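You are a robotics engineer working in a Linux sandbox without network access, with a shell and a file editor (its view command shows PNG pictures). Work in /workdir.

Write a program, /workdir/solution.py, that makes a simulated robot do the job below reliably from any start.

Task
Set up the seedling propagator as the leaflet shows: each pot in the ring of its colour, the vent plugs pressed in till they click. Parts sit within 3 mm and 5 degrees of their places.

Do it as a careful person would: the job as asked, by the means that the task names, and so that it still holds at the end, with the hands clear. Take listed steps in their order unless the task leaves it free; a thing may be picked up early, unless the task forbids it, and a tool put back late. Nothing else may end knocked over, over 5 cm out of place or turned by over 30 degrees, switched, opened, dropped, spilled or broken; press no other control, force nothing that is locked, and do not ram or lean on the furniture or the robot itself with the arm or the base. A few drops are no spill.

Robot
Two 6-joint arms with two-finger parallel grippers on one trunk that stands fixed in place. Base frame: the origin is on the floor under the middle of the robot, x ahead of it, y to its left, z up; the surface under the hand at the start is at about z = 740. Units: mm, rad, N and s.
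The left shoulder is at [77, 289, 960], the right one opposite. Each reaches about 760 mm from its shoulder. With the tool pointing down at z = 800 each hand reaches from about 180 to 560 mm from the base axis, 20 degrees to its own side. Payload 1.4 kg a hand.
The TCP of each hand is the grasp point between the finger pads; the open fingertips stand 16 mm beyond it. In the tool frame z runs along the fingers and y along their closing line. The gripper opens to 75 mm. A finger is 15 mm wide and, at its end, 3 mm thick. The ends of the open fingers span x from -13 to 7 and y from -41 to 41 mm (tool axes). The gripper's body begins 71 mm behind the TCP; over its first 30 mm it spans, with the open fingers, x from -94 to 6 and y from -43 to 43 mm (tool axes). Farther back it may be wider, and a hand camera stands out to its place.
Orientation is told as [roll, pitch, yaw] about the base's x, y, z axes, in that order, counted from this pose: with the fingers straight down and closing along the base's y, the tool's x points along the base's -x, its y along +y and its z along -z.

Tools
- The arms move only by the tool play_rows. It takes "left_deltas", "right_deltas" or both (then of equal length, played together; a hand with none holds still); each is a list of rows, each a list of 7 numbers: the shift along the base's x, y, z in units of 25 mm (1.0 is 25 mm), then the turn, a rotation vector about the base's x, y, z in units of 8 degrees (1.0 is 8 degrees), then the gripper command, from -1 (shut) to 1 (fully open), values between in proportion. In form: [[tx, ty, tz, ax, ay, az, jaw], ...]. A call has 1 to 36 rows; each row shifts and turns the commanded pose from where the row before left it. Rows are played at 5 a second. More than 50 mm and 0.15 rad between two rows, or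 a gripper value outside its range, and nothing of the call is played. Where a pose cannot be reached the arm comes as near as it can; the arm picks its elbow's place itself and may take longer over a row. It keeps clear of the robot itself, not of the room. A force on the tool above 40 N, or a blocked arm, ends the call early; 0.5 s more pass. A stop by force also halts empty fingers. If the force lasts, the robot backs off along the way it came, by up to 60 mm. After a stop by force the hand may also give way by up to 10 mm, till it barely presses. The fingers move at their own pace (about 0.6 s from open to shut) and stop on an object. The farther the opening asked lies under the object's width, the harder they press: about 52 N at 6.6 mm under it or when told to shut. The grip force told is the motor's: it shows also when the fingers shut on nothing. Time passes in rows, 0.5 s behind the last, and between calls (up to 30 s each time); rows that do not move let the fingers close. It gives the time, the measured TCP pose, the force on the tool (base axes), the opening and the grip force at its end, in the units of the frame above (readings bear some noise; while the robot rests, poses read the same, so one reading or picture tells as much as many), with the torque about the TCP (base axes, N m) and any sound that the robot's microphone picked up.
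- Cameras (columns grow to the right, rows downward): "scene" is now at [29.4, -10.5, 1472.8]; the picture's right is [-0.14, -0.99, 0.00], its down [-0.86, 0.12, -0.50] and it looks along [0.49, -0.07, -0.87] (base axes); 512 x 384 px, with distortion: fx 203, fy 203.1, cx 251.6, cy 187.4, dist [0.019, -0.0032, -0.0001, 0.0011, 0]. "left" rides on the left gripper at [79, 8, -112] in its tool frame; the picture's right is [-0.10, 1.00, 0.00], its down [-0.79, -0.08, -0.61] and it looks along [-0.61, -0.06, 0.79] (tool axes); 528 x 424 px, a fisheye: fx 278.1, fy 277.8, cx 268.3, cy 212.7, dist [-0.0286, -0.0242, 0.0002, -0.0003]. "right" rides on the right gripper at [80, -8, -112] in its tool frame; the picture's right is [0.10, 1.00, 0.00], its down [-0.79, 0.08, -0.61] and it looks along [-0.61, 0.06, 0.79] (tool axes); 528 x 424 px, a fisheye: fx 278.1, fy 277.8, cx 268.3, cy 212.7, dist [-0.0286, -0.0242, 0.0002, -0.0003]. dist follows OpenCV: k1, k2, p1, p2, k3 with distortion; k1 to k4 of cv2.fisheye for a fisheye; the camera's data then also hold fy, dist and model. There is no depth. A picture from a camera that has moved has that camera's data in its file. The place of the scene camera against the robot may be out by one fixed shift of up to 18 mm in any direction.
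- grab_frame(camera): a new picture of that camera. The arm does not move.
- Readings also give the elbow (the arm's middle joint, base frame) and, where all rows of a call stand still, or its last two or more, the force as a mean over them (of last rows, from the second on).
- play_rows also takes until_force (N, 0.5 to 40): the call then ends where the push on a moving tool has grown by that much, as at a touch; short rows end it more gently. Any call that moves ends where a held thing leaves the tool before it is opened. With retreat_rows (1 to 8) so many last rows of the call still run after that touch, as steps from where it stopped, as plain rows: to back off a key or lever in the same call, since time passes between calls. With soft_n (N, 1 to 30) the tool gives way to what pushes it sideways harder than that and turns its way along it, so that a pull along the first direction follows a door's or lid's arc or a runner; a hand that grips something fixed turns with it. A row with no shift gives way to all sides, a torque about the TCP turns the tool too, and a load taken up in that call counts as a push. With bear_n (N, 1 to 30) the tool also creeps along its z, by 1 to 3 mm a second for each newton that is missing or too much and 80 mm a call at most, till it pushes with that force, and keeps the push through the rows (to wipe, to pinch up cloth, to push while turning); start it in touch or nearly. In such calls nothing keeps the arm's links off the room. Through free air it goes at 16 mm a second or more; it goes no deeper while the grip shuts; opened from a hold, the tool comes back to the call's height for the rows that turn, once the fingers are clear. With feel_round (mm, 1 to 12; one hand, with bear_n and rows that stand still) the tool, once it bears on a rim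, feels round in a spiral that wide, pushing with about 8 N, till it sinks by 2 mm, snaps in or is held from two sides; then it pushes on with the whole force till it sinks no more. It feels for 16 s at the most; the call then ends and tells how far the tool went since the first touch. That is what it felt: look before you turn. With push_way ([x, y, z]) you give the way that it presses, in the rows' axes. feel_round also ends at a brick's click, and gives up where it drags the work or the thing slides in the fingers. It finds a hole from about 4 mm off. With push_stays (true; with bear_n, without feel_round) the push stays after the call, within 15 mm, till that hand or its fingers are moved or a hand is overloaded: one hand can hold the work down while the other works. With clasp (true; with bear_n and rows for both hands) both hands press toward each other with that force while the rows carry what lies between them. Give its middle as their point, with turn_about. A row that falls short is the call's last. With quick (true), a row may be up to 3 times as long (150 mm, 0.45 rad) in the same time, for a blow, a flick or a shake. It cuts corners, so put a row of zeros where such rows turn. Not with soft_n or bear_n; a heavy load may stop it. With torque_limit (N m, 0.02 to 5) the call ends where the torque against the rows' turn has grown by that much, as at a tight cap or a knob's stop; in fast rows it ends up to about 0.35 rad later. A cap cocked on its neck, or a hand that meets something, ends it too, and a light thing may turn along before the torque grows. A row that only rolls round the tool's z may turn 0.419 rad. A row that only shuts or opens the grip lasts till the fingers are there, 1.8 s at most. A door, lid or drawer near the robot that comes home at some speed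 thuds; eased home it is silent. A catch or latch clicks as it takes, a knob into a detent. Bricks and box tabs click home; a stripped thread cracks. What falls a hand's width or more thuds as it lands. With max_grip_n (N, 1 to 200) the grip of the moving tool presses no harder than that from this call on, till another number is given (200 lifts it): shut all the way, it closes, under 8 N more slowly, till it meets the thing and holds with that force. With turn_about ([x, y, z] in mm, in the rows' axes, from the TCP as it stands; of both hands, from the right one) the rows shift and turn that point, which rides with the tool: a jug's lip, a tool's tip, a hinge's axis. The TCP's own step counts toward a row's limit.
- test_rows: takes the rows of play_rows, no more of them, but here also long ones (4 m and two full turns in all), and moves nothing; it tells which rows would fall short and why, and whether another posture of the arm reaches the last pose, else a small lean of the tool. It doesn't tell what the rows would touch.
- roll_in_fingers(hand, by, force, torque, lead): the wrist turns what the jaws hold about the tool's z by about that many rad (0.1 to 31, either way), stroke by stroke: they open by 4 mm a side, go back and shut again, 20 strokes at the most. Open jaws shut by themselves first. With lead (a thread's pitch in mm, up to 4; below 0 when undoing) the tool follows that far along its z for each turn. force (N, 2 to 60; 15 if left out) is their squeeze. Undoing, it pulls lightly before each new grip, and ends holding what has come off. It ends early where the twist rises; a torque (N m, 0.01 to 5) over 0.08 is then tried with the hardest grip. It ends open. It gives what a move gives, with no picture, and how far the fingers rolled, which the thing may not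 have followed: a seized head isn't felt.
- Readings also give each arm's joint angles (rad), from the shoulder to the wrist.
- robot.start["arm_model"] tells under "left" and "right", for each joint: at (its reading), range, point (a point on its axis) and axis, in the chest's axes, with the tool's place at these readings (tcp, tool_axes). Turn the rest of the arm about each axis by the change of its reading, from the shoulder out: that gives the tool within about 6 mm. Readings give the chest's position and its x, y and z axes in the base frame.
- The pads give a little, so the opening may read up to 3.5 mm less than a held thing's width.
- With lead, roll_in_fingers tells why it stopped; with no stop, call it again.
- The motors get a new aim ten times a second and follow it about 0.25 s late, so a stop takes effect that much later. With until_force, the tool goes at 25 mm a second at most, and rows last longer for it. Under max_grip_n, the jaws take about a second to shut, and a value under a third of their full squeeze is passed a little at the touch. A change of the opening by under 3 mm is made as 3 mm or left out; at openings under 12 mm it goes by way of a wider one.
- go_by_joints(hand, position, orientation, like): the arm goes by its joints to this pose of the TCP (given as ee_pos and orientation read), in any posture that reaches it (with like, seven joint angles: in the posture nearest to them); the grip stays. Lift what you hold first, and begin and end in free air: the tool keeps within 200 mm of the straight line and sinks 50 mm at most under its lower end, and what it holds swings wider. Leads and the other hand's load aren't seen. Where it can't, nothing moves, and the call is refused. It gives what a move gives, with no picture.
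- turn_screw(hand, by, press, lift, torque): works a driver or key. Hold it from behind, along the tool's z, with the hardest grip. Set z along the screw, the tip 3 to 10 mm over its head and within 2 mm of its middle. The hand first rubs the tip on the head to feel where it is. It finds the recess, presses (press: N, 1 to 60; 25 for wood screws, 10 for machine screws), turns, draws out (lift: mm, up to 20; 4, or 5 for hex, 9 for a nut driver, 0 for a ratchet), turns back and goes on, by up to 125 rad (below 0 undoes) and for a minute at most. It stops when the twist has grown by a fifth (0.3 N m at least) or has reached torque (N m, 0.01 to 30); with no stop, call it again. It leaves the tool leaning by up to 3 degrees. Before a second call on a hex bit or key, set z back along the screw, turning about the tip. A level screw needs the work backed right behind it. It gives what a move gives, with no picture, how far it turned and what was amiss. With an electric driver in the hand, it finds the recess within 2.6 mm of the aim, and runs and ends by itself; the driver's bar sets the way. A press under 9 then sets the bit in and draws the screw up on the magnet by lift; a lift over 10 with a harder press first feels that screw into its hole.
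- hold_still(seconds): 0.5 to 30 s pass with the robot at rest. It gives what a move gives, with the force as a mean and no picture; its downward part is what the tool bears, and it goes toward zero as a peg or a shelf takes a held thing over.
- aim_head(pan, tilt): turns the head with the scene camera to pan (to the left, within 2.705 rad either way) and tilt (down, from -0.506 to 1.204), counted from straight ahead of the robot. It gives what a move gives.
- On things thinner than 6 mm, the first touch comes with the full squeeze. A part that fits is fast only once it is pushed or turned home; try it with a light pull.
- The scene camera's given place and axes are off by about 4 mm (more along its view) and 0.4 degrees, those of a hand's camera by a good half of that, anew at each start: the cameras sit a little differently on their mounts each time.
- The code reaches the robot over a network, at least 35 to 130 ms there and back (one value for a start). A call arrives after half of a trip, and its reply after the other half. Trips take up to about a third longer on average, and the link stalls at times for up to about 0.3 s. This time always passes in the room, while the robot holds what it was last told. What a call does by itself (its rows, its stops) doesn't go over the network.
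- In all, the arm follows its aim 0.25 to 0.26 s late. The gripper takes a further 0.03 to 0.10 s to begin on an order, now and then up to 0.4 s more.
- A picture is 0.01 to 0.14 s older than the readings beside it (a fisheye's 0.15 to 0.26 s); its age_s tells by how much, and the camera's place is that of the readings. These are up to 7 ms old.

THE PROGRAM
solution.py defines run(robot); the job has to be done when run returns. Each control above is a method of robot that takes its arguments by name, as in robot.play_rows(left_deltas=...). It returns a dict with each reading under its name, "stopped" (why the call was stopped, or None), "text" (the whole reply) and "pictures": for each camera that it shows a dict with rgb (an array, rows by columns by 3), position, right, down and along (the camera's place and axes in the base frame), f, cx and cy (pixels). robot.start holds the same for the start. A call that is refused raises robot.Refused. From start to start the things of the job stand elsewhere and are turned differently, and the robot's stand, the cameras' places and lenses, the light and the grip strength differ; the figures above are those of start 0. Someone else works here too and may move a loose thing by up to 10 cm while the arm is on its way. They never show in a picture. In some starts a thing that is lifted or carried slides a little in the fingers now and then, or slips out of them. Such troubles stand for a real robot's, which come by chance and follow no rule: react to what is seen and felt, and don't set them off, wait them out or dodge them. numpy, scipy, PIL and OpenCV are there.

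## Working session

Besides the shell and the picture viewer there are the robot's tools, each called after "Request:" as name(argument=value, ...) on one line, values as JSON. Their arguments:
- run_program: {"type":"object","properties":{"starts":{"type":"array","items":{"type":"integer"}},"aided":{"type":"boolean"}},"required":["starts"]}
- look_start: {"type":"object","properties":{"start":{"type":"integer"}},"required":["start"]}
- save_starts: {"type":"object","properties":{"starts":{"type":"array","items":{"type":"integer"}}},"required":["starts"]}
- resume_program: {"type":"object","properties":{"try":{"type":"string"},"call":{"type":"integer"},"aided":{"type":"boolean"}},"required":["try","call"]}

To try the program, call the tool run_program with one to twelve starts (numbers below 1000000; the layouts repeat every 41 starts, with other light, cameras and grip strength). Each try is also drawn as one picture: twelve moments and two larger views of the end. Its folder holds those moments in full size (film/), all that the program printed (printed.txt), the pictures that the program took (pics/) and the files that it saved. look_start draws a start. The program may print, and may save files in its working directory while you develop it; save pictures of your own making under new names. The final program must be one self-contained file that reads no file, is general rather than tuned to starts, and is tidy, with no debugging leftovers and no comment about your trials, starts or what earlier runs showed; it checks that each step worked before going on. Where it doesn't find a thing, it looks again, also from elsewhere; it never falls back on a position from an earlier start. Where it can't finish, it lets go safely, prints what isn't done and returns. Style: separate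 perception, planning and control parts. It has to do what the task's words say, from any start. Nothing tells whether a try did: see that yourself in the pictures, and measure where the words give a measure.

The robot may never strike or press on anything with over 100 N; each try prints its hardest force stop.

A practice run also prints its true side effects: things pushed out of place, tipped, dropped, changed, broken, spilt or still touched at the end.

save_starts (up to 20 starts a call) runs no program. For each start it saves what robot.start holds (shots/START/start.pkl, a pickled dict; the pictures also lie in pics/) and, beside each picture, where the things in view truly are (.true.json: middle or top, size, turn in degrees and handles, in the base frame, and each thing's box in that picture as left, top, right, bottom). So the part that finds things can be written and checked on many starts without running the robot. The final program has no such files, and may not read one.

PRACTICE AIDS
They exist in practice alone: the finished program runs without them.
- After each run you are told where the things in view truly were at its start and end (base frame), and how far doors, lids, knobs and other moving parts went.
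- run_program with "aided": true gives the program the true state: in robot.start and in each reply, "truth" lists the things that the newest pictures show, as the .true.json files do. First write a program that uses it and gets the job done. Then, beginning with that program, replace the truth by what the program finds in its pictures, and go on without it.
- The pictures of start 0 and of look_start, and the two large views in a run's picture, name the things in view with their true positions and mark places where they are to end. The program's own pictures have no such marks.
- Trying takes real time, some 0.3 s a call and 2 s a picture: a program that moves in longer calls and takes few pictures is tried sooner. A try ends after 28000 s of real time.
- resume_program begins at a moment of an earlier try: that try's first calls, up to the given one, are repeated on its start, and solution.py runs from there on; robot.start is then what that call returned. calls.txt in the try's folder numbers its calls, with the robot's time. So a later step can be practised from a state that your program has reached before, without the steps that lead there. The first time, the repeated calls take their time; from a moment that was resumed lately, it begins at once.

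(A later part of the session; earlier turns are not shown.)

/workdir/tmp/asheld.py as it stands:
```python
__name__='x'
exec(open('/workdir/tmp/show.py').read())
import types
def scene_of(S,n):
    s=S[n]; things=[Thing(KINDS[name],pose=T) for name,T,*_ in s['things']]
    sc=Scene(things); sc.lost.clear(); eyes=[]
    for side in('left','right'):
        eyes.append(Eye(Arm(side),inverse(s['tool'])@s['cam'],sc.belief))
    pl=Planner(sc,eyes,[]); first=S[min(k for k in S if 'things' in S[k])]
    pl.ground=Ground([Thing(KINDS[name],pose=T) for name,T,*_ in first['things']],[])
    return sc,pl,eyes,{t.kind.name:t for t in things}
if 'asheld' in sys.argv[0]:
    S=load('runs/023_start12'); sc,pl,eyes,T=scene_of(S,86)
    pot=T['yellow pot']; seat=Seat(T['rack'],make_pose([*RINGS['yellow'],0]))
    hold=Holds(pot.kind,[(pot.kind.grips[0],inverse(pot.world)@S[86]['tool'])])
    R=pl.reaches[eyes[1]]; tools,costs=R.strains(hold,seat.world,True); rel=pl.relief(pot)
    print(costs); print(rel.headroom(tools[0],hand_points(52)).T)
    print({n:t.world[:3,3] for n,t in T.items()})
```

```bash
cd /workdir && sed -n 321,622p src/e_control.py
```

```text
        pose = inverse(seat.parent.world) @ nudged(thing.world, seat.miss(thing))
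        return self.scene.refit(thing, hand.shot, seat.parent, [pose], thing.spread(1, 1, 1, 1))

    def search(self, thing, seat):
        """Looks from several sides for a part that a picture has missed: in its place, on its seat and nearby."""
        shots, near_seat, glimpsed = [], seat and length(seat.miss(thing)[:2]) < 40, False
        for eye, tool in self.planner.outlooks(thing, [hand.shot for hand in self.hands.values()]):
            hand = self.hands[eye]
            self.go_over(hand, tool, opening=WIDEST)
            track = self.look(hand, thing.root)[thing]
            if self.scene.reconsider(track, hand.shot) or track.convincing or near_seat and self.try_seat(hand, thing, seat):
                self.scene.doubted.discard(thing)
                return True
            shots.append(hand.shot)
            if self.scene.relocate(thing, shots):
                DBG.note("relocated", thing.kind.name, thing.world[:3, 3])  # dbg
                return True
            glimpsed |= track.match > 0.3 and thing.parent is not None
        if glimpsed:
            self.scene.doubted.discard(thing)
        return glimpsed

    # Taking and putting

    def take(self, move):
        """Grips a part and lifts it."""
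        hand, thing, grip = self.hands[move.eye], move.thing, move.grip
        tool = thing.world @ move.hold

        def miss(height):
            return lambda: raised(step_between(hand.tool, thing.world @ move.hold), height)

        def look(*shifted_things):
            tracks = self.look(hand, *shifted_things)
            if self.scene.reconsider(tracks[thing], hand.shot):
                raise Mishap(f"the {thing.kind.name} rests otherwise than it seemed to")
            return tracks

        self.go_over(hand, tool, max(HOVER, SAFE_HEIGHT - tool[2, 3]), move.opening)
        self.expect(hand, thing, look(thing.root))
        for height, tolerance in ((grip.depth + 9, 2.5), (0, 1.6)):
            hand.settle(hand.eye.tool, miss(height), tolerance)
            if not look()[thing].good and self.look_again(hand)[thing].absent:
                raise Mishap(f"the {thing.kind.name} is not where it was")
        hand.settle(hand.eye.tool, miss(0), 1.0)
        DBG.note("grasp miss", miss(0)())  # dbg
        if length(miss(0)() * MISS_WEIGHTS) < 4:
            hand.set_jaw(0, max_grip_n=grip.squeeze)
        DBG.note("closed", hand.opening, grip.width)  # dbg
        if not -4.5 < hand.opening - grip.width < 1.5 + 3 * move.skew:
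            hand.set_jaw(move.opening, max_grip_n=200)
            self.scene.doubted.add(thing)
            raise Mishap(f"the fingers missed the {thing.kind.name}")
        self.scene.attach(thing, hand.eye.tool, IN_HAND + 6 * move.skew * SLIDING, squeezed(thing, move.hold, hand.tool))
        hand.move, hand.width, hand.clicked = move, hand.opening, False
        self.look(hand)
        hand.rise(20)
        self.check_load(hand)

    def put(self, hand, seat):
        """Sets the held part on a seat and lets go of it."""
        thing, (cost, tool) = hand.held, self.planner.seating(hand.move, seat)
        if not np.isfinite(cost):
            DBG.note("seating", hand.eye.joints_for(seat.world @ inverse(thing.world) @ hand.tool).round(2).tolist())  # dbg
            raise Mishap(f"the {thing.kind.name} cannot be put down as it is held")
        if seat.parent and not thing.kind.is_round:
            self.go_over(hand, self.planner.beside(hand.shot, thing, shifted(tool, seat.hover * UP), seat.parent))
            self.expect(hand, seat.parent, self.check_load(hand, seat.parent))
            tool = self.planner.seating(hand.move, seat)[1]
        self.go_over(hand, tool, seat.hover)
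        self.come_near(hand, seat)
        if seat.gates:
            self.guide_in(hand, seat)
        else:
            hand.lower(thing, lambda: seat.miss(thing), -4)
            self.check_load(hand)
        self.let_go(hand, seat)

    def come_near(self, hand, seat):
        """Looks at the held part and its seat from the height at which both show well, then goes most of the way down."""
        thing = hand.held
        if seat.parent and thing.kind.is_round:
            self.expect(hand, seat.parent, self.check_load(hand, seat.parent.root))
        else:
            self.check_load(hand)
        if seat.parent and thing in self.scene.doubted:
            raise Mishap(f"the {thing.kind.name} does not show in the hand")
        hand.settle(thing, lambda: raised(seat.miss(thing), seat.hover - 22), 2.5)

    def guide_in(self, hand, seat):
        """Lowers the held part through the seat's gates; where it catches it is lifted and tried a little aside."""
        thing, gates = hand.held, seat.gates
        ahead = unit((seat.world[:3, 3] - hand.eye.camera.world[:3, 3]) * [1, 1, 0])
        for along, across in PECKS:
            offset = np.r_[along * ahead + across * np.cross(UP, ahead), 0, 0, 0]

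            def miss():
                return seat.miss(thing) + offset

            for (height, tolerance), (floor, _) in zip(gates, [*gates[1:], (-6, 0)]):
                self.line_up(hand, lambda: raised(miss(), height + 3), tolerance)
                hand.steer(thing, raised(miss(), height - 2.5), spare_shoulder=True, learn=False)
                DBG.note("entered", raised(miss(), height), hand.force)  # dbg
                if not hand.lower(thing, miss, floor + 3, height):
                    break
            if not hand.clicked:
                self.check_load(hand)
            DBG.note("down", seat.miss(thing), "fault", seat.fault(thing), hand.force)  # dbg
            if hand.clicked or seat.has_taken(thing) and (not thing.kind.snaps or hand.press(thing)):
                return
            left = -seat.miss(thing)[2]
            if thing.kind.is_round:
                hand.rise(seat.hover - left)
                self.scene.belief.loosen(thing, TURNING, PAD_MIDDLE)
                self.come_near(hand, seat)
            else:
                gates = [gate for gate in seat.gates if gate[0] < left + 7] or seat.gates[-1:]
                hand.rise(gates[0][0] + 3 - left)
        raise Mishap(f"the {thing.kind.name} does not go in")

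    def line_up(self, hand, miss, tolerance):
        """Steers and looks in turn till a picture shows the held part where it should be."""
        for _ in range(4):
            hand.settle(hand.held, miss, tolerance)
            self.look(hand)
            DBG.note("align", miss())  # dbg
            if length(miss() * MISS_WEIGHTS) < 1.4 * tolerance:
                return
        hand.settle(hand.held, miss, tolerance)

    def let_go(self, hand, seat):
        """Opens the fingers, draws them up and looks at how the part stands."""
        thing, grip = hand.held, hand.move.grip
        hand.relax()
        pose = thing.world if seat.parent else thing.rest.below(thing.world)
        self.scene.attach(thing, seat.parent, thing.spread(1, 1, 1, 1), pose)
        hand.move = None
        hand.set_jaw(grip.opening(RELEASE_GAP), max_grip_n=200)
        hand.rise(grip.depth + 14)
        convincing = self.look(hand)[thing].convincing
        if seat.parent and not (convincing and seat.fault(thing) < seat.tolerance):
            self.try_seat(hand, thing, seat)
        if not convincing:
            self.scene.doubted.add(thing)
        DBG.note("released", seat.miss(thing), "fault", seat.fault(thing))  # dbg
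        DBG.scene(self, "put", thing)  # dbg

    def empty_hands(self):
        """After a mishap, sets down what a hand still holds and notes what it has lost."""
        for hand in (hand for hand in self.hands.values() if hand.held):
            thing, move = hand.held, hand.move
            hand.play([], rests=4)
            if hand.opening < hand.width / 2:
                self.scene.attach(thing, None, thing.spread(5, yaw=3), thing.rest.below(thing.world))
                self.scene.doubted.add(thing)
                self.scene.fallen.add(thing)
                hand.move = None
            elif hand.clicked:
                self.let_go(hand, move.seat)
            else:
                hand.width = hand.opening
                seat = self.planner.aside(move)
                if seat is None:
                    raise Unfinished(f"there is no room to set the {thing.kind.name} down")
                self.put(hand, seat)

    def end(self):
        """Leaves nothing in the hands and takes them out of the way."""
        for hand in self.hands.values():
            with contextlib.suppress(Mishap, self.robot.Refused):
                if hand.held:
                    thing, below = hand.held, Seat(None, hand.held.rest.below(hand.held.world))
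                    hand.move = None
                    hand.lower(thing, lambda: raised(np.zeros(6), below.miss(thing)[2]), -4)
                    hand.set_jaw(min(hand.opening + 14, WIDEST))
            for _ in range(3):
                with contextlib.suppress(Mishap, self.robot.Refused):
                    hand.park()


class Job:
    """The steps of the leaflet, each of them checked before the next begins."""

    def __init__(self, robot):
        tray, rack, dome, tube, gauge = (Thing(make()) for make in (make_tray, make_rack, make_dome, make_tube, make_float))
        pots, plugs = {colour: Thing(make_pot(colour)) for colour in RINGS}, [Thing(kind) for kind in [make_plug()] * 2]
        self.tray, self.plugs, self.steps = tray, plugs, [[rack], [tube], [gauge], list(pots.values()), [dome], plugs]
        self.seats = {rack: Seat(tray, make_pose(TRAY_FLOOR * UP), 3.0, [(LEDGE - TRAY_FLOOR, 1.3), (3.5, 0.6)]),
                      tube: Seat(rack, np.eye(4), 4.5, [(PLATE, 0.6)]),
                      gauge: Seat(tube, make_pose(TUBE_FLOOR * UP), 4.5, [(40, 0.6)]),
                      dome: Seat(tray, make_pose(LEDGE * UP), 4.8, [(48, 2.5), (RIM - LEDGE, 0.8)])}
        for colour, pot in pots.items():
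            self.seats[pot] = Seat(rack, make_pose([*RINGS[colour], 0]), 5.0, [(PLATE, 1.0)])
        for plug, x in zip(plugs, VENTS):
            self.seats[plug] = Seat(dome, make_pose([x, 0, ROOF - STUB]), 4.5, [(STUB, 0.6)])
        plain = [tray, rack, dome, pots["yellow"], pots["blue"], pots["orange"], gauge, *plugs]
        self.place = Workplace(robot, [*plain, pots["white"], tube])
        self.scene, self.done, self.snapped = self.place.scene, set(), set()
        self.attempts, self.searches = collections.Counter(), collections.Counter()
        self.tray_is_placed = False

    @property
    def to_do(self):
        return [thing for step in self.steps for thing in step if thing not in self.done]

    def run(self):
        for _ in range(MAX_ROUNDS):
            try:
                if not self.place.planner:
                    self.place.begin()
                self.place.empty_hands()
                self.clear_doubts()
                self.check_seats()
                if self.doubts():
                    continue
                if not self.to_do:
                    return
                self.carry_out(self.next_move())
            except (Mishap, self.place.robot.Refused, np.linalg.LinAlgError) as mishap:
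                print(f"Trying again: {mishap}.")
                if self.place.aim:
                    self.place.planner.shun(*self.place.aim)
                DBG.note("MISHAP", str(mishap))  # dbg
        raise Unfinished("too much went wrong")

    def doubts(self):
        """The parts that a picture has missed, but for those under the dome and those that were often missed wrongly."""
        covered = [thing for step in self.steps[:4] for thing in step] if self.steps[4][0] in self.done else []
        return [thing for thing in self.scene.parts
                if thing in self.scene.doubted and thing not in covered and self.searches[thing] < 3]

    def clear_doubts(self):
        while self.doubts():
            thing = self.doubts()[0]
            seat, was_done = self.seats.get(thing), thing in self.done
            DBG.note("SEARCH", thing.kind.name); DBG.focus = [thing]  # dbg
            self.searches[thing] += 1
            if self.place.search(thing, seat):
                if was_done and thing.parent is not seat.parent:
                    self.done.discard(thing)
            elif was_done:
                self.scene.doubted.discard(thing)
            else:
                self.scene.give_up(thing)
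                self.place.survey()

    def check_seats(self):
        """Ticks off the parts that are seen on their seats. After the last of several, their base is looked over."""
        for step in self.steps:
            for thing in (thing for thing in step if thing not in self.done):
                seat = self.seats[thing]
                fits = seat.fault(thing) < seat.tolerance * (0.9 + 0.1 * self.attempts[thing])
                if thing.parent is seat.parent and (thing in self.snapped if thing.kind.snaps else fits):
                    self.scene.attach(thing, seat.parent, thing.spread(0.6, 0.1, 0.1, 0.4), seat.settled(thing))
                    self.done.add(thing)
                    DBG.note("DONE", thing.kind.name)  # dbg
                    if len(step) > 1 and self.done.issuperset(step):
                        self.scene.doubted.add(seat.parent)
                        self.searches.clear()

    def next_move(self):
        planner = self.place.planner
        if not self.tray_is_placed:
            places = {self.tray: np.eye(4)}
            for thing in self.to_do:
                places[thing] = places[self.seats[thing].parent] @ self.seats[thing].pose
            move = planner.tray_move(self.tray, {thing: places[thing] for thing in self.to_do})
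            if move and self.attempts[self.tray] < 3:
                return move
            self.tray_is_placed = True
        things = [thing for thing in next(step for step in self.steps if self.to_do[0] in step) if thing not in self.done]
        if things == self.plugs:
            self.seats.update(zip(things, planner.pair_off(things, [self.seats[thing] for thing in things])))
        return planner.first_of({thing: self.seats[thing] for thing in things})

    def carry_out(self, move):
        thing, hand = move.thing, self.place.hands[move.eye]
        if not np.isfinite(move.cost):
            raise Unfinished(f"there is no way to bring the {thing.kind.name} to its place")
        if self.attempts[thing] >= MAX_ATTEMPTS:
            raise Unfinished(f"the {thing.kind.name} could not be fitted")
        DBG.move(thing, move)  # dbg
        self.attempts[thing] += 1
        self.searches[thing] = 0
        self.place.take(move)
        try:
            self.place.put(hand, move.seat)
        finally:
            if hand.clicked and thing.kind.snaps:
                self.snapped.add(thing)
        self.tray_is_placed = True


def run(robot):
    job = Job(robot)
    try:
        job.run()
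        print("The propagator is set up.")
    except Exception as reason:
        DBG.note(traceback.format_exc())  # dbg
        print(f"Stopped: {reason}. Not in place: {', '.join(thing.kind.name for thing in job.to_do)}.")
    job.place.end()
```

```bash
cd /workdir && export OMP_NUM_THREADS=1 OPENBLAS_NUM_THREADS=1 && cat tmp/final.py && python tmp/final.py 034 && python tmp/final.py 029
```

```text
# final offsets of the parts from their places: against the part that takes them / against the tray
import sys,glob,pickle,numpy as np
R={"yellow": (56, 27), "white": (56, -27), "blue": (-56, 27), "orange": (-56, -27)}
def rot(a): a=np.radians(a); return np.array([[np.cos(a),-np.sin(a)],[np.sin(a),np.cos(a)]])
for d in [x for a in sys.argv[1:] for x in sorted(glob.glob(f'/workdir/runs/{a}*'))]:
    L=pickle.load(open(d+'/log.pkl','rb')); T={}; P=[]
    for e in L:
        if e[0]=='shot':
            for t in e[6]: T[t['name']]=t
            p=[t for t in e[6] if 'plug' in t['name']]
            if len(p)==2: P=p
    if not T: continue
    c=lambda n:np.array(T[n]['centre'][:2]); tr,ra,do,tu,fl='green water tray','grey pot rack','clear dome','black gauge tube','orange float'
    ty=T[tr]['yaw']; near=lambda y:ty+180*round((y-ty)/180); n=np.linalg.norm
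    o=[f"rack {n(c(ra)-c(tr)):.1f} dome {n(c(do)-c(tr)):.1f} tube {n(c(tu)-c(ra)):.1f}/{n(c(tu)-c(tr)):.1f} t{T[tu]['tilt']} float {n(c(fl)-c(tu)):.1f}/{n(c(fl)-c(tr)):.1f} t{T[fl]['tilt']}"]
    for k,v in R.items():
        m=k+' seedling pot'; o.append(f"{k[0]} {n(c(m)-c(ra)-rot(T[ra]['yaw'])@v):.1f}/{n(c(m)-c(tr)-rot(near(T[ra]['yaw']))@v):.1f} t{T[m]['tilt']}")
    print(d.split('/')[-1],*o)
034_start69 rack 2.0 dome 0.0 tube 1.4/3.2 t0 float 1.0/4.1 t0 y 0.6/2.6 t0 w 0.8/2.8 t0 b 1.9/2.9 t0 o 1.6/3.5 t0
034_start70 rack 0.0 dome 1.4 tube 2.0/2.0 t0 float 1.0/1.0 t0 y 1.2/1.2 t0 w 0.6/0.6 t0 b 1.5/1.5 t0 o 0.8/0.8 t0
034_start83 rack 1.4 dome 1.0 tube 1.0/1.0 t0 float 1.0/0.0 t0 y 1.0/2.2 t0 w 2.0/3.2 t0 b 1.4/0.0 t0 o 1.4/2.0 t0
034_start84 rack 0.0 dome 1.4 tube 1.4/1.4 t0 float 0.0/1.4 t0 y 1.8/1.8 t0 w 1.2/1.2 t0 b 0.9/0.9 t0 o 1.8/1.8 t0
034_start86 rack 0.0 dome 1.0 tube 1.4/1.4 t0 float 1.0/1.0 t0 y 1.7/1.7 t0 w 2.2/2.2 t0 b 2.3/2.3 t0 o 2.6/2.6 t0
034_start88 rack 1.4 dome 0.0 tube 1.0/1.0 t0 float 1.0/0.0 t0 y 2.0/3.9 t0 w 0.6/1.3 t0 b 2.6/0.3 t0 o 1.6/0.1 t0
034_start90 rack 2.0 dome 1.0 tube 1.4/3.2 t0 float 0.0/3.2 t0 y 1.4/3.4 t0 w 1.8/3.7 t0 b 0.4/2.4 t0 o 1.2/2.8 t0
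034_start93 rack 1.0 dome 0.0 tube 1.0/1.4 t0 float 0.0/1.4 t0 y 0.2/1.9 t0 w 1.7/2.7 t0 b 1.6/3.1 t0 o 0.8/1.8 t0
034_start95 rack 1.0 dome 0.0 tube 1.0/1.4 t0 float 1.0/2.2 t0 y 1.4/1.9 t0 w 1.1/0.4 t0 b 1.2/0.6 t0 o 1.0/1.9 t0
034_start96 rack 2.2 dome 2.0 tube 1.0/2.8 t0 float 0.0/2.8 t0 y 1.6/3.3 t0 w 2.4/3.9 t0 b 1.6/3.3 t0 o 1.1/3.3 t0
034_start97 rack 0.0 dome 1.0 tube 2.0/2.0 t0 float 0.0/2.0 t0 y 1.5/2.6 t0 w 2.7/3.4 t0 b 1.4/2.1 t0 o 0.6/0.6 t0
034_start99 rack 1.0 dome 1.4 tube 1.4/1.0 t0 float 1.0/2.0 t0 y 1.6/2.5 t0 w 2.4/3.0 t0 b 2.1/2.7 t0 o 2.6/3.4 t0
029_start43 rack 1.0 dome 1.0 tube 0.0/1.0 t0 float 1.0/1.4 t0 y 1.1/1.8 t0 w 1.1/2.0 t0 b 2.5/2.3 t0 o 1.1/1.1 t0
029_start45 rack 1.4 dome 1.0 tube 1.0/1.0 t0 float 1.0/2.0 t0 y 0.8/1.1 t0 w 2.0/2.3 t0 b 1.6/1.8 t0 o 1.6/0.2 t0
029_start48 rack 1.4 dome 1.4 tube 1.0/1.0 t0 float 0.0/1.0 t0 y 1.5/1.0 t0 w 0.3/1.2 t0 b 2.1/3.1 t0 o 2.6/3.1 t0
029_start50 rack 1.4 dome 1.4 tube 0.0/1.4 t0 float 0.0/1.4 t0 y 1.2/0.9 t0 w 0.7/2.1 t0 b 2.4/3.7 t0 o 1.4/2.2 t0
029_start57 rack 1.4 dome 1.4 tube 1.0/2.2 t0 float 1.0/3.2 t0 y 1.0/1.0 t0 w 1.0/1.0 t0 b 1.0/1.0 t0 o 1.4/2.8 t0
029_start59 rack 1.4 dome 1.0 tube 0.0/1.4 t0 float 1.0/1.0 t0 y 1.5/2.3 t0 w 2.2/2.0 t0 b 1.3/2.2 t0 o 0.3/1.1 t0
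029_start61 rack 2.2 dome 1.4 tube 1.4/2.2 t0 float 1.0/2.8 t0 y 2.5/1.7 t0 w 1.5/0.8 t0 b 1.4/1.2 t0 o 0.8/2.5 t0
029_start65 rack 2.2 dome 1.4 tube 1.4/3.0 t0 float 0.0/3.0 t0 y 0.9/2.8 t0 w 1.9/4.1 t0 b 0.9/3.1 t0 o 1.1/2.9 t0
029_start68 rack 1.0 dome 1.0 tube 1.0/2.0 t0 float 0.0/2.0 t0 y 1.5/2.8 t0 w 0.1/1.8 t0 b 1.5/1.4 t0 o 1.7/1.6 t0
029_start70 rack 1.0 dome 277.5 tube 1.4/2.2 t0 float 1.0/2.8 t0 y 1.7/2.5 t0 w 0.9/1.8 t0 b 337.7/336.9 t81 o 0.8/1.8 t0
```

```bash
cd /workdir && cat tmp/dbg.py && cat tmp/sum.py && ls runs | tail -30 && ls runs/034_start70
```

```text
import pickle, time, traceback
np.set_printoptions(precision=1, suppress=True, linewidth=200)
NAMES = {'green water tray': 'tray', 'grey pot rack': 'rack', 'clear dome': 'dome', 'black gauge tube': 'tube', 'orange float': 'float', 'red vent plug': 'plug', **{c + ' seedling pot': c + ' pot' for c in RINGS}}
class Dbg:
    def __init__(s): s.log = []; s.truth = []; s.t = 0; s.n = 0; s.focus = None; s.out = open('dbg.txt', 'w'); s.moves = 0
    def fmt(s, a):
        if isinstance(a, np.ndarray) and a.shape == (6,): return str(a[:3].round(1)) + str((a[3:] / DEG).round(1))
        return str(round(a, 2) if isinstance(a, float) else a)
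    def note(s, *a): print(f'{s.t:6.1f}', *map(s.fmt, a), file=s.out, flush=True)
    def played(s, hand, commands, r):
        s.t = r['time']; s.moves += 1
        s.log.append(('play', hand.side, np.array(commands), hand.joints, hand.middle.copy(), hand.force, hand.opening, s.t))
        if r['stopped']: s.note('STOPPED', r['stopped'], hand.force, hand.opening)
        extra = [l for l in r['text'].splitlines() if l.strip() and not l.startswith(('time', 'left_', 'right_', 'chest', 'head pan', 'left joints allow', 'right joints allow'))]
        if extra: s.note('TEXT', str(extra)[:300])
    def shot(s, hand, r):
        s.truth = r.get('truth') or []; s.n += 1; s.pic = r['pictures'][hand.side]
        s.log.append(('shot', hand.side, s.n, hand.joints, hand.opening, {k: v for k, v in s.pic.items() if k != 'rgb'}, s.truth, s.t))
    def err(s, th):
        T = [t for t in s.truth if NAMES.get(t['name']) == th.kind.name]
        if not T: return ''
        c = carry(th.world, [0, 0, th.kind.height / 2]); t = min(T, key=lambda t: length(c - t['centre']))
        return f"e{(c - t['centre']).round(1)}" + ('' if th.kind.is_round else f"y{((heading(th.world) / DEG - t['yaw']) + 90) % 180 - 90:.1f}") + f"t{lean(th.world) / DEG:.1f}/{t['tilt']}"
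    def tracks(s, job, hand, tracks):
        s.log.append(('fit', hand.side, s.n, hand.eye.camera.world, hand.tool, [(t.kind.name, t.world, k.count, k.match, k.fill, k.seen) for t, k in tracks.items()]))
        f = [t for t in (s.focus or []) if t in tracks]
        bad = [f'{t.kind.name}:{k.match:.2f}' for t, k in tracks.items() if t not in f and not k.good and k.in_view > 0.7]
        s.note(f'  #{s.n} m{s.moves}', *[f'{t.kind.name} {tracks[t].count}/{tracks[t].match:.2f} {s.err(t)}' for t in f], *(['BAD'] + bad if bad else [])); s.moves = 0
    def scene(s, job, tag, thing=None):
        if thing is None: s.note(tag, *[f'{t.kind.name}{t.world[:2, 3].round()}' for t in job.scene.things])
        s.save()
    def move(s, thing, m):
        s.focus = [thing] + (m.seat.parent.lineage()[:1] if m.seat.parent else [])
        s.note('MOVE', thing.kind.name, m.eye.arm.side, 'w', m.grip.width, 'tilt', round(np.degrees(np.arcsin(-m.hold[2, 0]))), 'cost', float(m.cost), 'from', thing.world[:3, 3].round(), 'to', m.seat.world[:3, 3].round(), 'skew', round(m.skew / DEG), 'cpu', round(time.process_time()))
    def save(s): pickle.dump(s.log, open('log.pkl', 'wb'))
DBG = Dbg()
_run = run
def run(robot):
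    try: _run(robot)
    except Exception: DBG.note(traceback.format_exc()); print(traceback.format_exc()[-600:])
    DBG.note('END cpu', round(time.process_time()), 'pics', DBG.n); DBG.save()
# compact per-move summary of a run's dbg.txt
import sys,re,glob
for d in [x for a in sys.argv[1:] for x in sorted(glob.glob(f'/workdir/runs/{a}*' if '_' not in a else f'/workdir/runs/{a}'))]:
    out=[]; 
    for l in open(d+'/dbg.txt'):
        w=l.split()
        if len(w)<2: continue
        t=w[0]
        if w[1]=='MOVE':
            m=re.search(r'MOVE (.*) (left|right) w (\d+) tilt (\S+) cost (\S+) from \[(.*?)\] to \[(.*?)\]',l); z=float(m[7].split()[2])
            out.append(f"\n  {float(t):4.0f} {m[1]} {m[2][0]}{m[3]}/{m[4]}({float(m[5]):.1f}){'>' if z<741 else ''}")
        elif w[1]=='down': out.append('d'+re.search(r'fault (\S+)',l)[1][:4])
        elif w[1]=='wiggled': out.append('w'+re.search(r'fault (\S+)',l)[1][:4])
        elif w[1] in('RESTART','AGAIN'): out.append(w[1])
        elif w[1]=='align': out.append('.')
        elif w[1]=='released': out.append('r'+w[-1][:4])
        elif w[1]=='pressed': out.append('P'+w[2]+('' if w[-1]=='True' else '!'))
        elif w[1]=='DONE': out.append('ok')
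        elif w[1]=='SEARCH': out.append('S:'+w[2])
        elif w[1]=='relocated': out.append('reloc')
        elif w[1]=='refit' and w[-1]=='True': out.append('RF'+w[3])
        elif w[1]=='MISHAP': out.append('['+' '.join(w[2:])[:60]+']')
        elif w[1]=='survey' and out: out.append('SURVEY')
        elif w[1]=='END': out.append('END '+t)
        elif 'Traceback' in l: out.append('TRACEBACK')
        elif w[1]=='TEXT' and 'stops so far' not in l and 'snap' not in l: out.append('T:'+l[13:90].strip())
    print(d.split('/')[-1],re.sub(r'\. (?=\.)','.',' '.join(out)))
029_start57
029_start59
029_start61
029_start65
029_start68
029_start70
030_start10
030_start16
030_start3
030_start7
031_start10
031_start12
031_start16
032_start10
032_start12
032_start16
032_start3
033_start3
034_start69
034_start70
034_start83
034_start84
034_start86
034_start88
034_start90
034_start93
034_start95
034_start96
034_start97
034_start99
calls.txt
dbg.txt
film
film.png
log.pkl
pics
printed.txt
solution.py
```

View /workdir/start0/pics/000_scene.png

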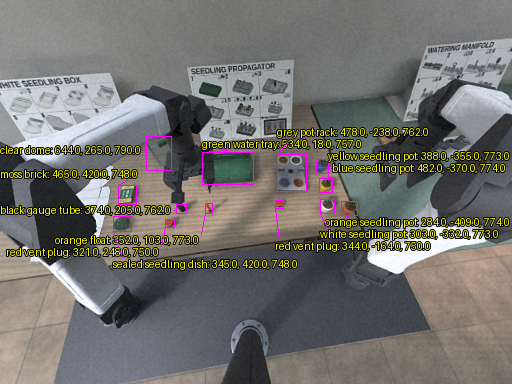

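```bash
cd /workdir && ls start0/pics shots/5 shots/5/pics && cat shots/5/pics/*scene*.true.json | head -c 3500
```

```text
shots/5:
pics
start.pkl

shots/5/pics:
000_left.json
000_left.png
000_left.true.json
000_right.json
000_right.png
000_right.true.json
000_scene.json
000_scene.png
000_scene.true.json

start0/pics:
000_left.json
000_left.png
000_right.json
000_right.png
000_scene.json
000_scene.png
{"time_s": 0.0, "things": [{"name": "green water tray", "centre": [650.0, -119.0, 757.0], "size": [202.0, 132.0, 34.0], "yaw": -158.0, "tilt": 0, "foot_top_z": [740.0, 774.0], "box": [210, 116, 259, 161]}, {"name": "grey pot rack", "centre": [711.0, -406.0, 762.0], "size": [179.0, 109.0, 44.0], "yaw": 153.0, "tilt": 0, "foot_top_z": [740.0, 784.0], "box": [274, 101, 300, 133]}, {"name": "clear dome", "centre": [705.0, 143.0, 790.0], "size": [192.0, 122.0, 100.0], "yaw": -133.0, "tilt": 0, "foot_top_z": [740.0, 840.0], "box": [147, 117, 201, 161]}, {"name": "orange seedling pot", "centre": [488.0, -72.0, 774.0], "size": [42.0, 42.0, 68.0], "yaw": -84.0, "tilt": 0, "foot_top_z": [740.0, 808.0], "box": [227, 161, 237, 174]}, {"name": "white seedling pot", "centre": [483.0, -211.0, 773.0], "size": [42.0, 42.0, 67.0], "yaw": -56.0, "tilt": 0, "foot_top_z": [740.0, 807.0], "box": [260, 154, 269, 167]}, {"name": "blue seedling pot", "centre": [441.0, -292.0, 774.0], "size": [42.0, 42.0, 68.0], "yaw": 50.0, "tilt": 0, "foot_top_z": [740.0, 808.0], "box": [281, 157, 291, 170]}, {"name": "yellow seedling pot", "centre": [504.0, -390.0, 773.0], "size": [42.0, 42.0, 66.0], "yaw": -51.0, "tilt": 0, "foot_top_z": [740.0, 806.0], "box": [297, 140, 308, 154]}, {"name": "black gauge tube", "centre": [398.0, -42.0, 762.0], "size": [22.0, 22.0, 44.0], "yaw": 74.0, "tilt": 0, "foot_top_z": [740.0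, 784.0], "box": [227, 183, 234, 192]}, {"name": "orange float", "centre": [472.0, 71.0, 773.0], "size": [14.0, 14.0, 66.0], "yaw": 74.0, "tilt": 0, "foot_top_z": [740.0, 806.0], "box": [195, 172, 202, 183]}, {"name": "red vent plug", "centre": [546.0, 54.0, 750.0], "size": [28.0, 28.0, 20.0], "yaw": 151.0, "tilt": 0, "foot_top_z": [740.0, 760.0], "box": [197, 161, 205, 168]}, {"name": "red vent plug", "centre": [530.0, 125.0, 750.0], "size": [28.0, 28.0, 20.0], "yaw": -13.0, "tilt": 0, "foot_top_z": [740.0, 760.0], "box": [181, 168, 188, 175]}, {"name": "white seedling box inner wall", "centre": [422.0, 520.0, 741.0], "handles": [[410.0, 520.0, 741.0]], "moves": "turns", "axis": [0.0, 1.0, 0.0], "pivot": [442.0, 520.0, 741.0], "now": 0.0, "shut_open": [90.0, 0.0], "box": [58, 211, 107, 232]}, {"name": "white seedling box wall top", "centre": [445.0, 520.0, 741.0], "moves": "turns", "axis": [0.0, 1.0, 0.0], "pivot": [449.0, 520.0, 741.0], "now": -0.0, "shut_open": [90.0, 0.0], "box": [58, 209, 107, 223]}, {"name": "white seedling box right front ear", "centre": [467.0, 413.0, 741.0], "handles": [[448.0, 417.0, 741.0]], "moves": "turns", "axis": [0.0, 1.0, 0.0], "pivot": [493.0, 412.0, 741.0], "now": -0.0, "shut_open": [90.0, 0.0], "box": [108, 196, 119, 211]}, {"name": "white seedling box front wall", "centre": [469.0, 520.0, 741.0], "moves": "turns", "axis": [0.0, 1.0, 0.0], "pivot": [490.0, 520.0, 741.0], "now": -0.0, "shut_open": [90.0, 0.0], "box": [58, 200, 109, 222]}, {"name": "sealed seedling dish", "centre": [495.0, 320.0, 748.0], "size": [54.0, 54.0, 17.0], "yaw": 90.0, "tilt": 0, "foot_top_z": [740.0, 757.0], "box": [130, 185, 145, 198]}]}
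```

```bash
cd /workdir && cp -r src tmp/src_034 && cat tmp/ed.py && cat tmp/potbias2.py && cat tmp/fakeall.sh && cat build.py
```

```text
import glob as _g
def edit(*pairs):
    files=sorted(_g.glob('/workdir/src/[a-z]_*.py'))
    if isinstance(pairs[0],str):
        if '/' in pairs[0]: files=[pairs[0]]
        pairs=pairs[1:]
    for a,b in pairs:
        hits=[(f,open(f).read().count(a)) for f in files]
        if sum(n for _,n in hits)!=1: print('EDIT FAILED',sum(n for _,n in hits),repr(a[:150])); continue
        f=next(f for f,n in hits if n); s=open(f).read(); open(f,'w').write(s.replace(a,b))
exec(open('/workdir/tmp/asheld.py').read().split("if 'asheld'")[0])
import re,copy
cases=[]
for d in sorted(glob.glob('runs/0[2-9][3-9]*')+glob.glob('runs/0[3-9]*')):
    try: T=open(d+'/dbg.txt').read()
    except: continue
    for blk in T.split(' MOVE ')[1:]:
        if not blk.startswith(('blue','tube')) or ' down [' not in blk: continue
        S=load(d); ns=[]
        for l in blk.splitlines():
            m=re.search(r'#(\d+) m\d+ ',l)
            if m: n=int(m[1])
            if ' align ' in l: ns.append(n)
        cases.append((d[5:],[(S[n],view_of(S[n])) for n in ns[-1:]]))
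def tray(variant):
    k=make_tray()
    if 'o' in variant: k.marks=k.marks+[Mark(rectangle(100.6,65.6,RIM-1.2),'light',True,NEAR,300)]
    if 'i' in variant: k.marks=k.marks+[Mark(rectangle(97.8,63,RIM),'light',False,NEAR,300)]
    if 'b' in variant:
        k.solids=[Solid(np.vstack([rectangle(101-dx,66-dy,z) for z in (1.6,RIM-1.6) for dx,dy in((1.6,0),(0,1.6))]+[rectangle(99.4,64.4,z) for z in (0,RIM)]),'green',True)]+k.solids[1:]
    return k
for variant in sys.argv[1:]:
    K=tray(variant); rows=[]
    for name,shots in cases:
        es=[]
        for s,v in shots:
            W={k:T for k,T,*_ in s['things']}; tr,rk=Thing(K,pose=W['tray']),Thing(KINDS['rack'],pose=W['rack']); cam=Frame(pose=s['cam'])
            B=Belief(); B.reset(tr,spread(1.5,0.01,0.01,1)); B.reset(rk,spread(1.5,0.1,0.1,1)); B.reset(cam,spread(0.01,1.5,0.3,0.01))
            t=Fit(v,cam,B,[tr,rk],[tr,rk,*[Thing(KINDS[k],pose=T) for k,T,*_ in s['things'] if k not in('tray','rack')],Thing(hand_kind(round(s['opening'])),pose=s['tool'])]).run()
            TT={NAMES.get(x['name']):x for x in s['truth']}; ah=unit((tr.world[:3,3]-s['cam'][:3,3])*[1,1,0]); ac=np.cross(UP,ah)
            e=(carry(rk.world,22*UP)-TT['rack']['centre'])-(carry(tr.world,17*UP)-TT['tray']['centre']); es.append([e@ah,e@ac,e[2],t[tr].match,t[tr].count])
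        rows.append(np.mean(es,0))
    rows=np.array(rows); np.set_printoptions(precision=2); print(variant,'mean',rows.mean(0),'sd',rows.std(0)[:3],'max',np.abs(rows[:,0]).max().round(1))
export OMP_NUM_THREADS=1 OPENBLAS_NUM_THREADS=1; cd /workdir
python tmp/fake.py $(seq 0 2 28) > tmp/f0.txt 2>&1 &
python tmp/fake.py $(seq 1 2 29) > tmp/f1.txt 2>&1; wait
cat tmp/f0.txt tmp/f1.txt | sort -n | sed -E 's/ [a-z]{2}:[lr][0-9]+\/-?[0-9]+\([012]\.[0-9]\)( |$)/ /g; s/ [a-z]{2}:[lr][0-9]+\/-?[0-9]+\([012]\.[0-9]\)( |$)/ /g; s/ [a-z]{2}:[lr][0-9]+\/-?[0-9]+\([012]\.[0-9]\)( |$)/ /g; s/calls.*cpu//' | cut -c1-400
import glob,sys
src=''.join(open(f).read() for f in sorted(glob.glob('/workdir/src/[a-z]_*.py')))
if len(sys.argv)>1 and sys.argv[1]=='final':
    src=''.join(l for l in src.splitlines(True) if not l.rstrip().endswith('# dbg'))
else:
    src+=open('/workdir/tmp/dbg.py').read()
    for f in sys.argv[1:]: src+=open(f).read()
compile(src,'solution.py','exec'); open('/workdir/solution.py','w').write(src); print(len(src.splitlines()),'lines')
```

```bash
cd /workdir && grep -n -A45 "MOVE blue pot" runs/034_start96/dbg.txt | cut -c1-190 | head -80
```

```text
265: 595.6 MOVE blue pot right w 42 tilt 15 cost 0.28 from [418. -24. 740.] to [531. -79. 744.] skew 0 cpu 69
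266- 601.1   #106 m2 blue pot 71/0.72 e[-1.9 -2.2  0. ]t0.0/0 rack 203/0.85 e[-1.3 -2.  -0.2]y0.4t0.2/0
267- 603.9   #107 m1 blue pot 91/0.76 e[-2.  -2.3  0. ]t0.0/0 rack 166/0.83 e[-1.2 -2.  -0.2]y0.4t0.2/0
268- 605.9   #108 m1 blue pot 108/0.88 e[-2.2 -2.1  0. ]t0.0/0 rack 149/0.83 e[-1.4 -1.9 -0.2]y0.4t0.2/0
269- 605.9 grasp miss [-0.4 -0.1  1.4][ 0.1 -0.1 -0. ]
270- 608.2 closed 40.9 42
271- 608.2   #109 m1 blue pot 88/0.80 e[-2.  -1.9 -0.3]t0.2/0 rack 147/0.81 e[-1.3 -1.7 -0.2]y0.3t0.2/0
272- 610.0   #110 m1 blue pot 86/0.84 e[-1.4 -1.6 -0.6]t0.3/0 rack 158/0.82 e[-1.3 -1.7 -0.2]y0.3t0.2/0
273- 618.3   #111 m1 blue pot 67/0.99 e[-1.  -3.1 -0.5]t1.5/1 rack 291/0.98 e[-1.6 -3.1 -0.2]y0.2t0.2/0
274- 627.9   #112 m7 blue pot 59/0.94 e[-1.8 -3.   0.2]t0.6/1 rack 300/0.97 e[-1.8 -3.1 -0.2]y0.2t0.2/0
275- 627.9 align [-4.1 -1.3 -3.5][-0.4  0.7  0. ]
276- 635.8   #113 m6 blue pot 51/0.95 e[-1.6 -2.5  0.2]t0.8/1 rack 295/0.94 e[-1.8 -3.  -0.2]y-0.8t0.2/0
277- 635.8 align [2.2 2.7 2.5][ 0.4 -0.5 -0. ]
278- 637.5   #114 m1 blue pot 57/0.94 e[-1.5 -2.5  0.1]t0.1/1 rack 292/0.96 e[-1.9 -2.9 -0.2]y-0.7t0.2/0
279- 637.5 align [-1.4  0.6 -2.3][-0.   0.1 -0. ]
280- 640.4   #115 m2 blue pot 55/0.96 e[-2.2 -2.7  0. ]t0.2/1 rack 291/0.97 e[-1.9 -2.9 -0.2]y-0.7t0.2/0
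281- 640.4 align [-0.6  0.8 -1.3][ 0.  0. -0.]
282- 642.0 entered [-1.4 -0.3  1.7][-0.3  0.3  0. ] [0.5 1.2 0. ]
283- 643.2    lower 16.77 [ -0.3  -0.2 -16.6][-0.1  0.3  0. ] [ 1.   0.5 -0.8]
284- 644.5    lower 13.27 [ -1.3   0.5 -15.6][-0.4  0.4  0. ] [ 1.4  0.4 -0.4]
285- 645.6    lower 9.77 [ 1.6  0.5 -9.2][ 0.1 -0.2 -0. ] [-1.8 -1.   0.2]
286- 646.9    lower 6.27 [-0.4  1.6 -5.5][-0.1  0.2  0. ] [0.  0.6 0.3]
287- 648.1    lower 2.77 [-0.2 -0.6 -4.3][-0.2  0.3  0. ] [ 0.3 -0.1 -0.8]
288- 649.4    lower -0.73 [-1.  -0.1 -0.3][-0.1 -0.   0. ] [-2.4 -0.3  0.7]
289- 650.6    lower -3 [-2.  -1.5 -0.9][-0.2  0.2  0. ] [0.5 0.3 1.3]
290- 650.6   #116 m8 blue pot 39/0.95 e[-1.8 -3.2  0.2]t0.1/1 rack 279/0.90 e[-1.8 -2.8 -0.2]y0.2t0.2/0
291- 650.6 down [-0.8 -0.7 -0.4][-0.1  0.1  0. ] fault 1.18 [0.5 0.3 1.3]
292- 654.9   #117 m3 blue pot 46/0.96 e[-2.4 -2.6  1.9]t0.5/0 rack 291/0.89 e[-1.7 -2.9 -0.2]y0.2t0.2/0
293- 654.9 released [-0.3 -0.  -2.2][ 0.4  0.4 -0. ] fault 2.43
294- 654.9 DONE blue pot
295- 654.9 SEARCH rack
296- 662.9   #118 m2 rack 259/0.89 e[-1.8 -2.9 -0.2]y0.1t0.2/0
297- 662.9 MOVE dome left w 47 tilt 15 cost 4.22 from [571. 243. 740.] to [441.  74. 740.] skew 0 cpu 75
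298- 678.0   #119 m3 dome 416/0.97 e[-0.4  0.9 -0. ]y-0.4t0.0/0
299- 680.6   #120 m1 dome 405/0.96 e[-0.4  1.1 -0. ]y-0.4t0.0/0
300- 686.2   #121 m4 dome 418/0.91 e[-0.4  1.1 -0. ]y-0.4t0.0/0
301- 689.0 grasp miss [-1.2  0.2 -0.8][0.  0.5 0.1]
302- 690.7 closed 47.4 47
303- 690.7   #122 m3 dome 408/0.92 e[-0.1  0.6  0.6]y-0.3t0.1/0
304- 692.6   #123 m1 dome 407/0.90 e[0.4 0.7 0.4]y-0.3t0.2/0
305- 702.6   #124 m2 dome 407/0.90 e[-1.5 -1.1  0.6]y0.2t0.7/1
306- 707.0    lower 8.66 [-1.4  0.4 -9.9][-0.1 -0.1 -0.1] [ 0.1 -0.7 -1.6]
307- 708.2    lower 5.16 [ 0.8  0.5 -5.5][-0.1 -0.2  0.2] [ 0.2 -0.2 -1.3]
308- 709.5    lower 1.66 [-1.1  0.4 -2.8][ 0.2  0.1 -0.2] [ 0.7 -0.3 -1.2]
309- 710.6    lower -1.84 [-1.8 -0.1 -0.3][ 0.   0.3 -0.1] [ 1.1 -2.   1. ]
310- 711.8    lower -4 [-1.6  1.5 -0.4][0.2 0.4 0.1] [ 2.1 -1.6  2.1]
```

```bash
cd /workdir && export OMP_NUM_THREADS=1 OPENBLAS_NUM_THREADS=1 && cat tmp/bias2.py && python tmp/bias2.py 034 029 028 2>&1 | tail -30
```

```text
# estimated against true offsets (foot of the part) at line-up, down and release
exec(open('/workdir/tmp/bias.py').read().split('D=collections')[0])
H={'rack':22,'dome':50,'tube':22,'float':33,'pot':34}
D=collections.defaultdict(list)
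for d in [x for a in sys.argv[1:] for x in sorted(glob.glob(f'/workdir/runs/{a}*'))]:
    L=pickle.load(open(d+'/log.pkl','rb')); S={e[2]:{t['name']:t for t in e[6]} for e in L if e[0]=='shot'}; F={e[2]:e for e in L if e[0]=='fit'}
    for blk in open(d+'/dbg.txt').read().split(' MOVE ')[1:]:
        name=re.match(r'(.*?) (left|right)',blk)[1]
        if name not in HOST or ' down ' not in blk or 'MISHAP' in blk or blk.count(' down ')>1: continue
        pre,post=blk.split(' down '); nums=lambda s:[int(x) for x in re.findall(r' #(\d+) ',s)]
        ns=[nums(pre[:pre.rfind(' align ')])[-1],nums(pre)[-1],nums(post)[0]]
        try:
            cam=F[ns[0]][3][:3,3]; a=np.array(S[ns[0]][N[name]]['centre'][:2])-cam[:2]; a/=np.linalg.norm(a); A=np.array([a,[-a[1],a[0]]])
            o=[];p=[]
            for n in ns:
                t,hh=S[n][N[name]],S[n][N[HOST[name]]]; v=np.array(R.get(name.split()[0],(0,0))); E={x[0]:x[1] for x in F[n][5]}
                o+=list(A@(np.array(t['centre'][:2])-hh['centre'][:2]-rot(hh['yaw'])@v))
                p+=list(A@((E[name]@[0,0,H[name.split()[-1]],1])[:2]-(E[HOST[name]]@[*v,22,1])[:2]))
            D[name.split()[-1]].append(o+p)
        except KeyError: pass
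for k,v in D.items():
    v=np.array(v); t,e=v[:,:6],v[:,6:]; print(k,len(v),'\n  est mean',e.mean(0),'std',e.std(0),'\n  err mean',(e-t).mean(0),'std',(e-t).std(0))
tube 22 
  est mean [ 0.33 -0.04  0.66 -0.06  0.52 -0.13] std [0.4  0.57 0.75 0.57 1.   0.58] 
  err mean [ 0.58 -0.07  0.47  0.01  0.04  0.07] std [0.72 0.4  0.83 0.49 0.95 0.42]
pot 110 
  est mean [-0.03 -0.02  0.62  0.26  0.7   0.22] std [0.58 0.56 0.98 0.67 1.13 0.71] 
  err mean [ 0.04  0.03  0.1   0.08 -0.15 -0.01] std [0.92 0.49 0.83 0.45 0.84 0.51]
dome 27 
  est mean [ 0.11 -0.04  0.4  -0.11  0.04 -0.12] std [0.58 0.55 0.7  0.57 0.63 0.57] 
  err mean [ 0.15  0.05  0.17  0.04 -0.18 -0.15] std [0.63 0.61 0.66 0.52 0.71 0.45]
rack 19 
  est mean [-0.08  0.03  0.28 -0.02  0.3  -0.12] std [0.42 0.38 0.85 0.57 0.89 0.55] 
  err mean [ 0.33 -0.03  0.42 -0.08  0.39 -0.09] std [0.7  0.56 0.46 0.41 0.48 0.45]
float 26 
  est mean [ 0.26 -0.12  0.19 -0.06 -0.03 -0.  ] std [0.88 0.49 0.79 0.39 0.66 0.34] 
  err mean [ 0.04 -0.12  0.05  0.15 -0.27  0.15] std [0.73 0.4  0.68 0.41 0.71 0.37]
```

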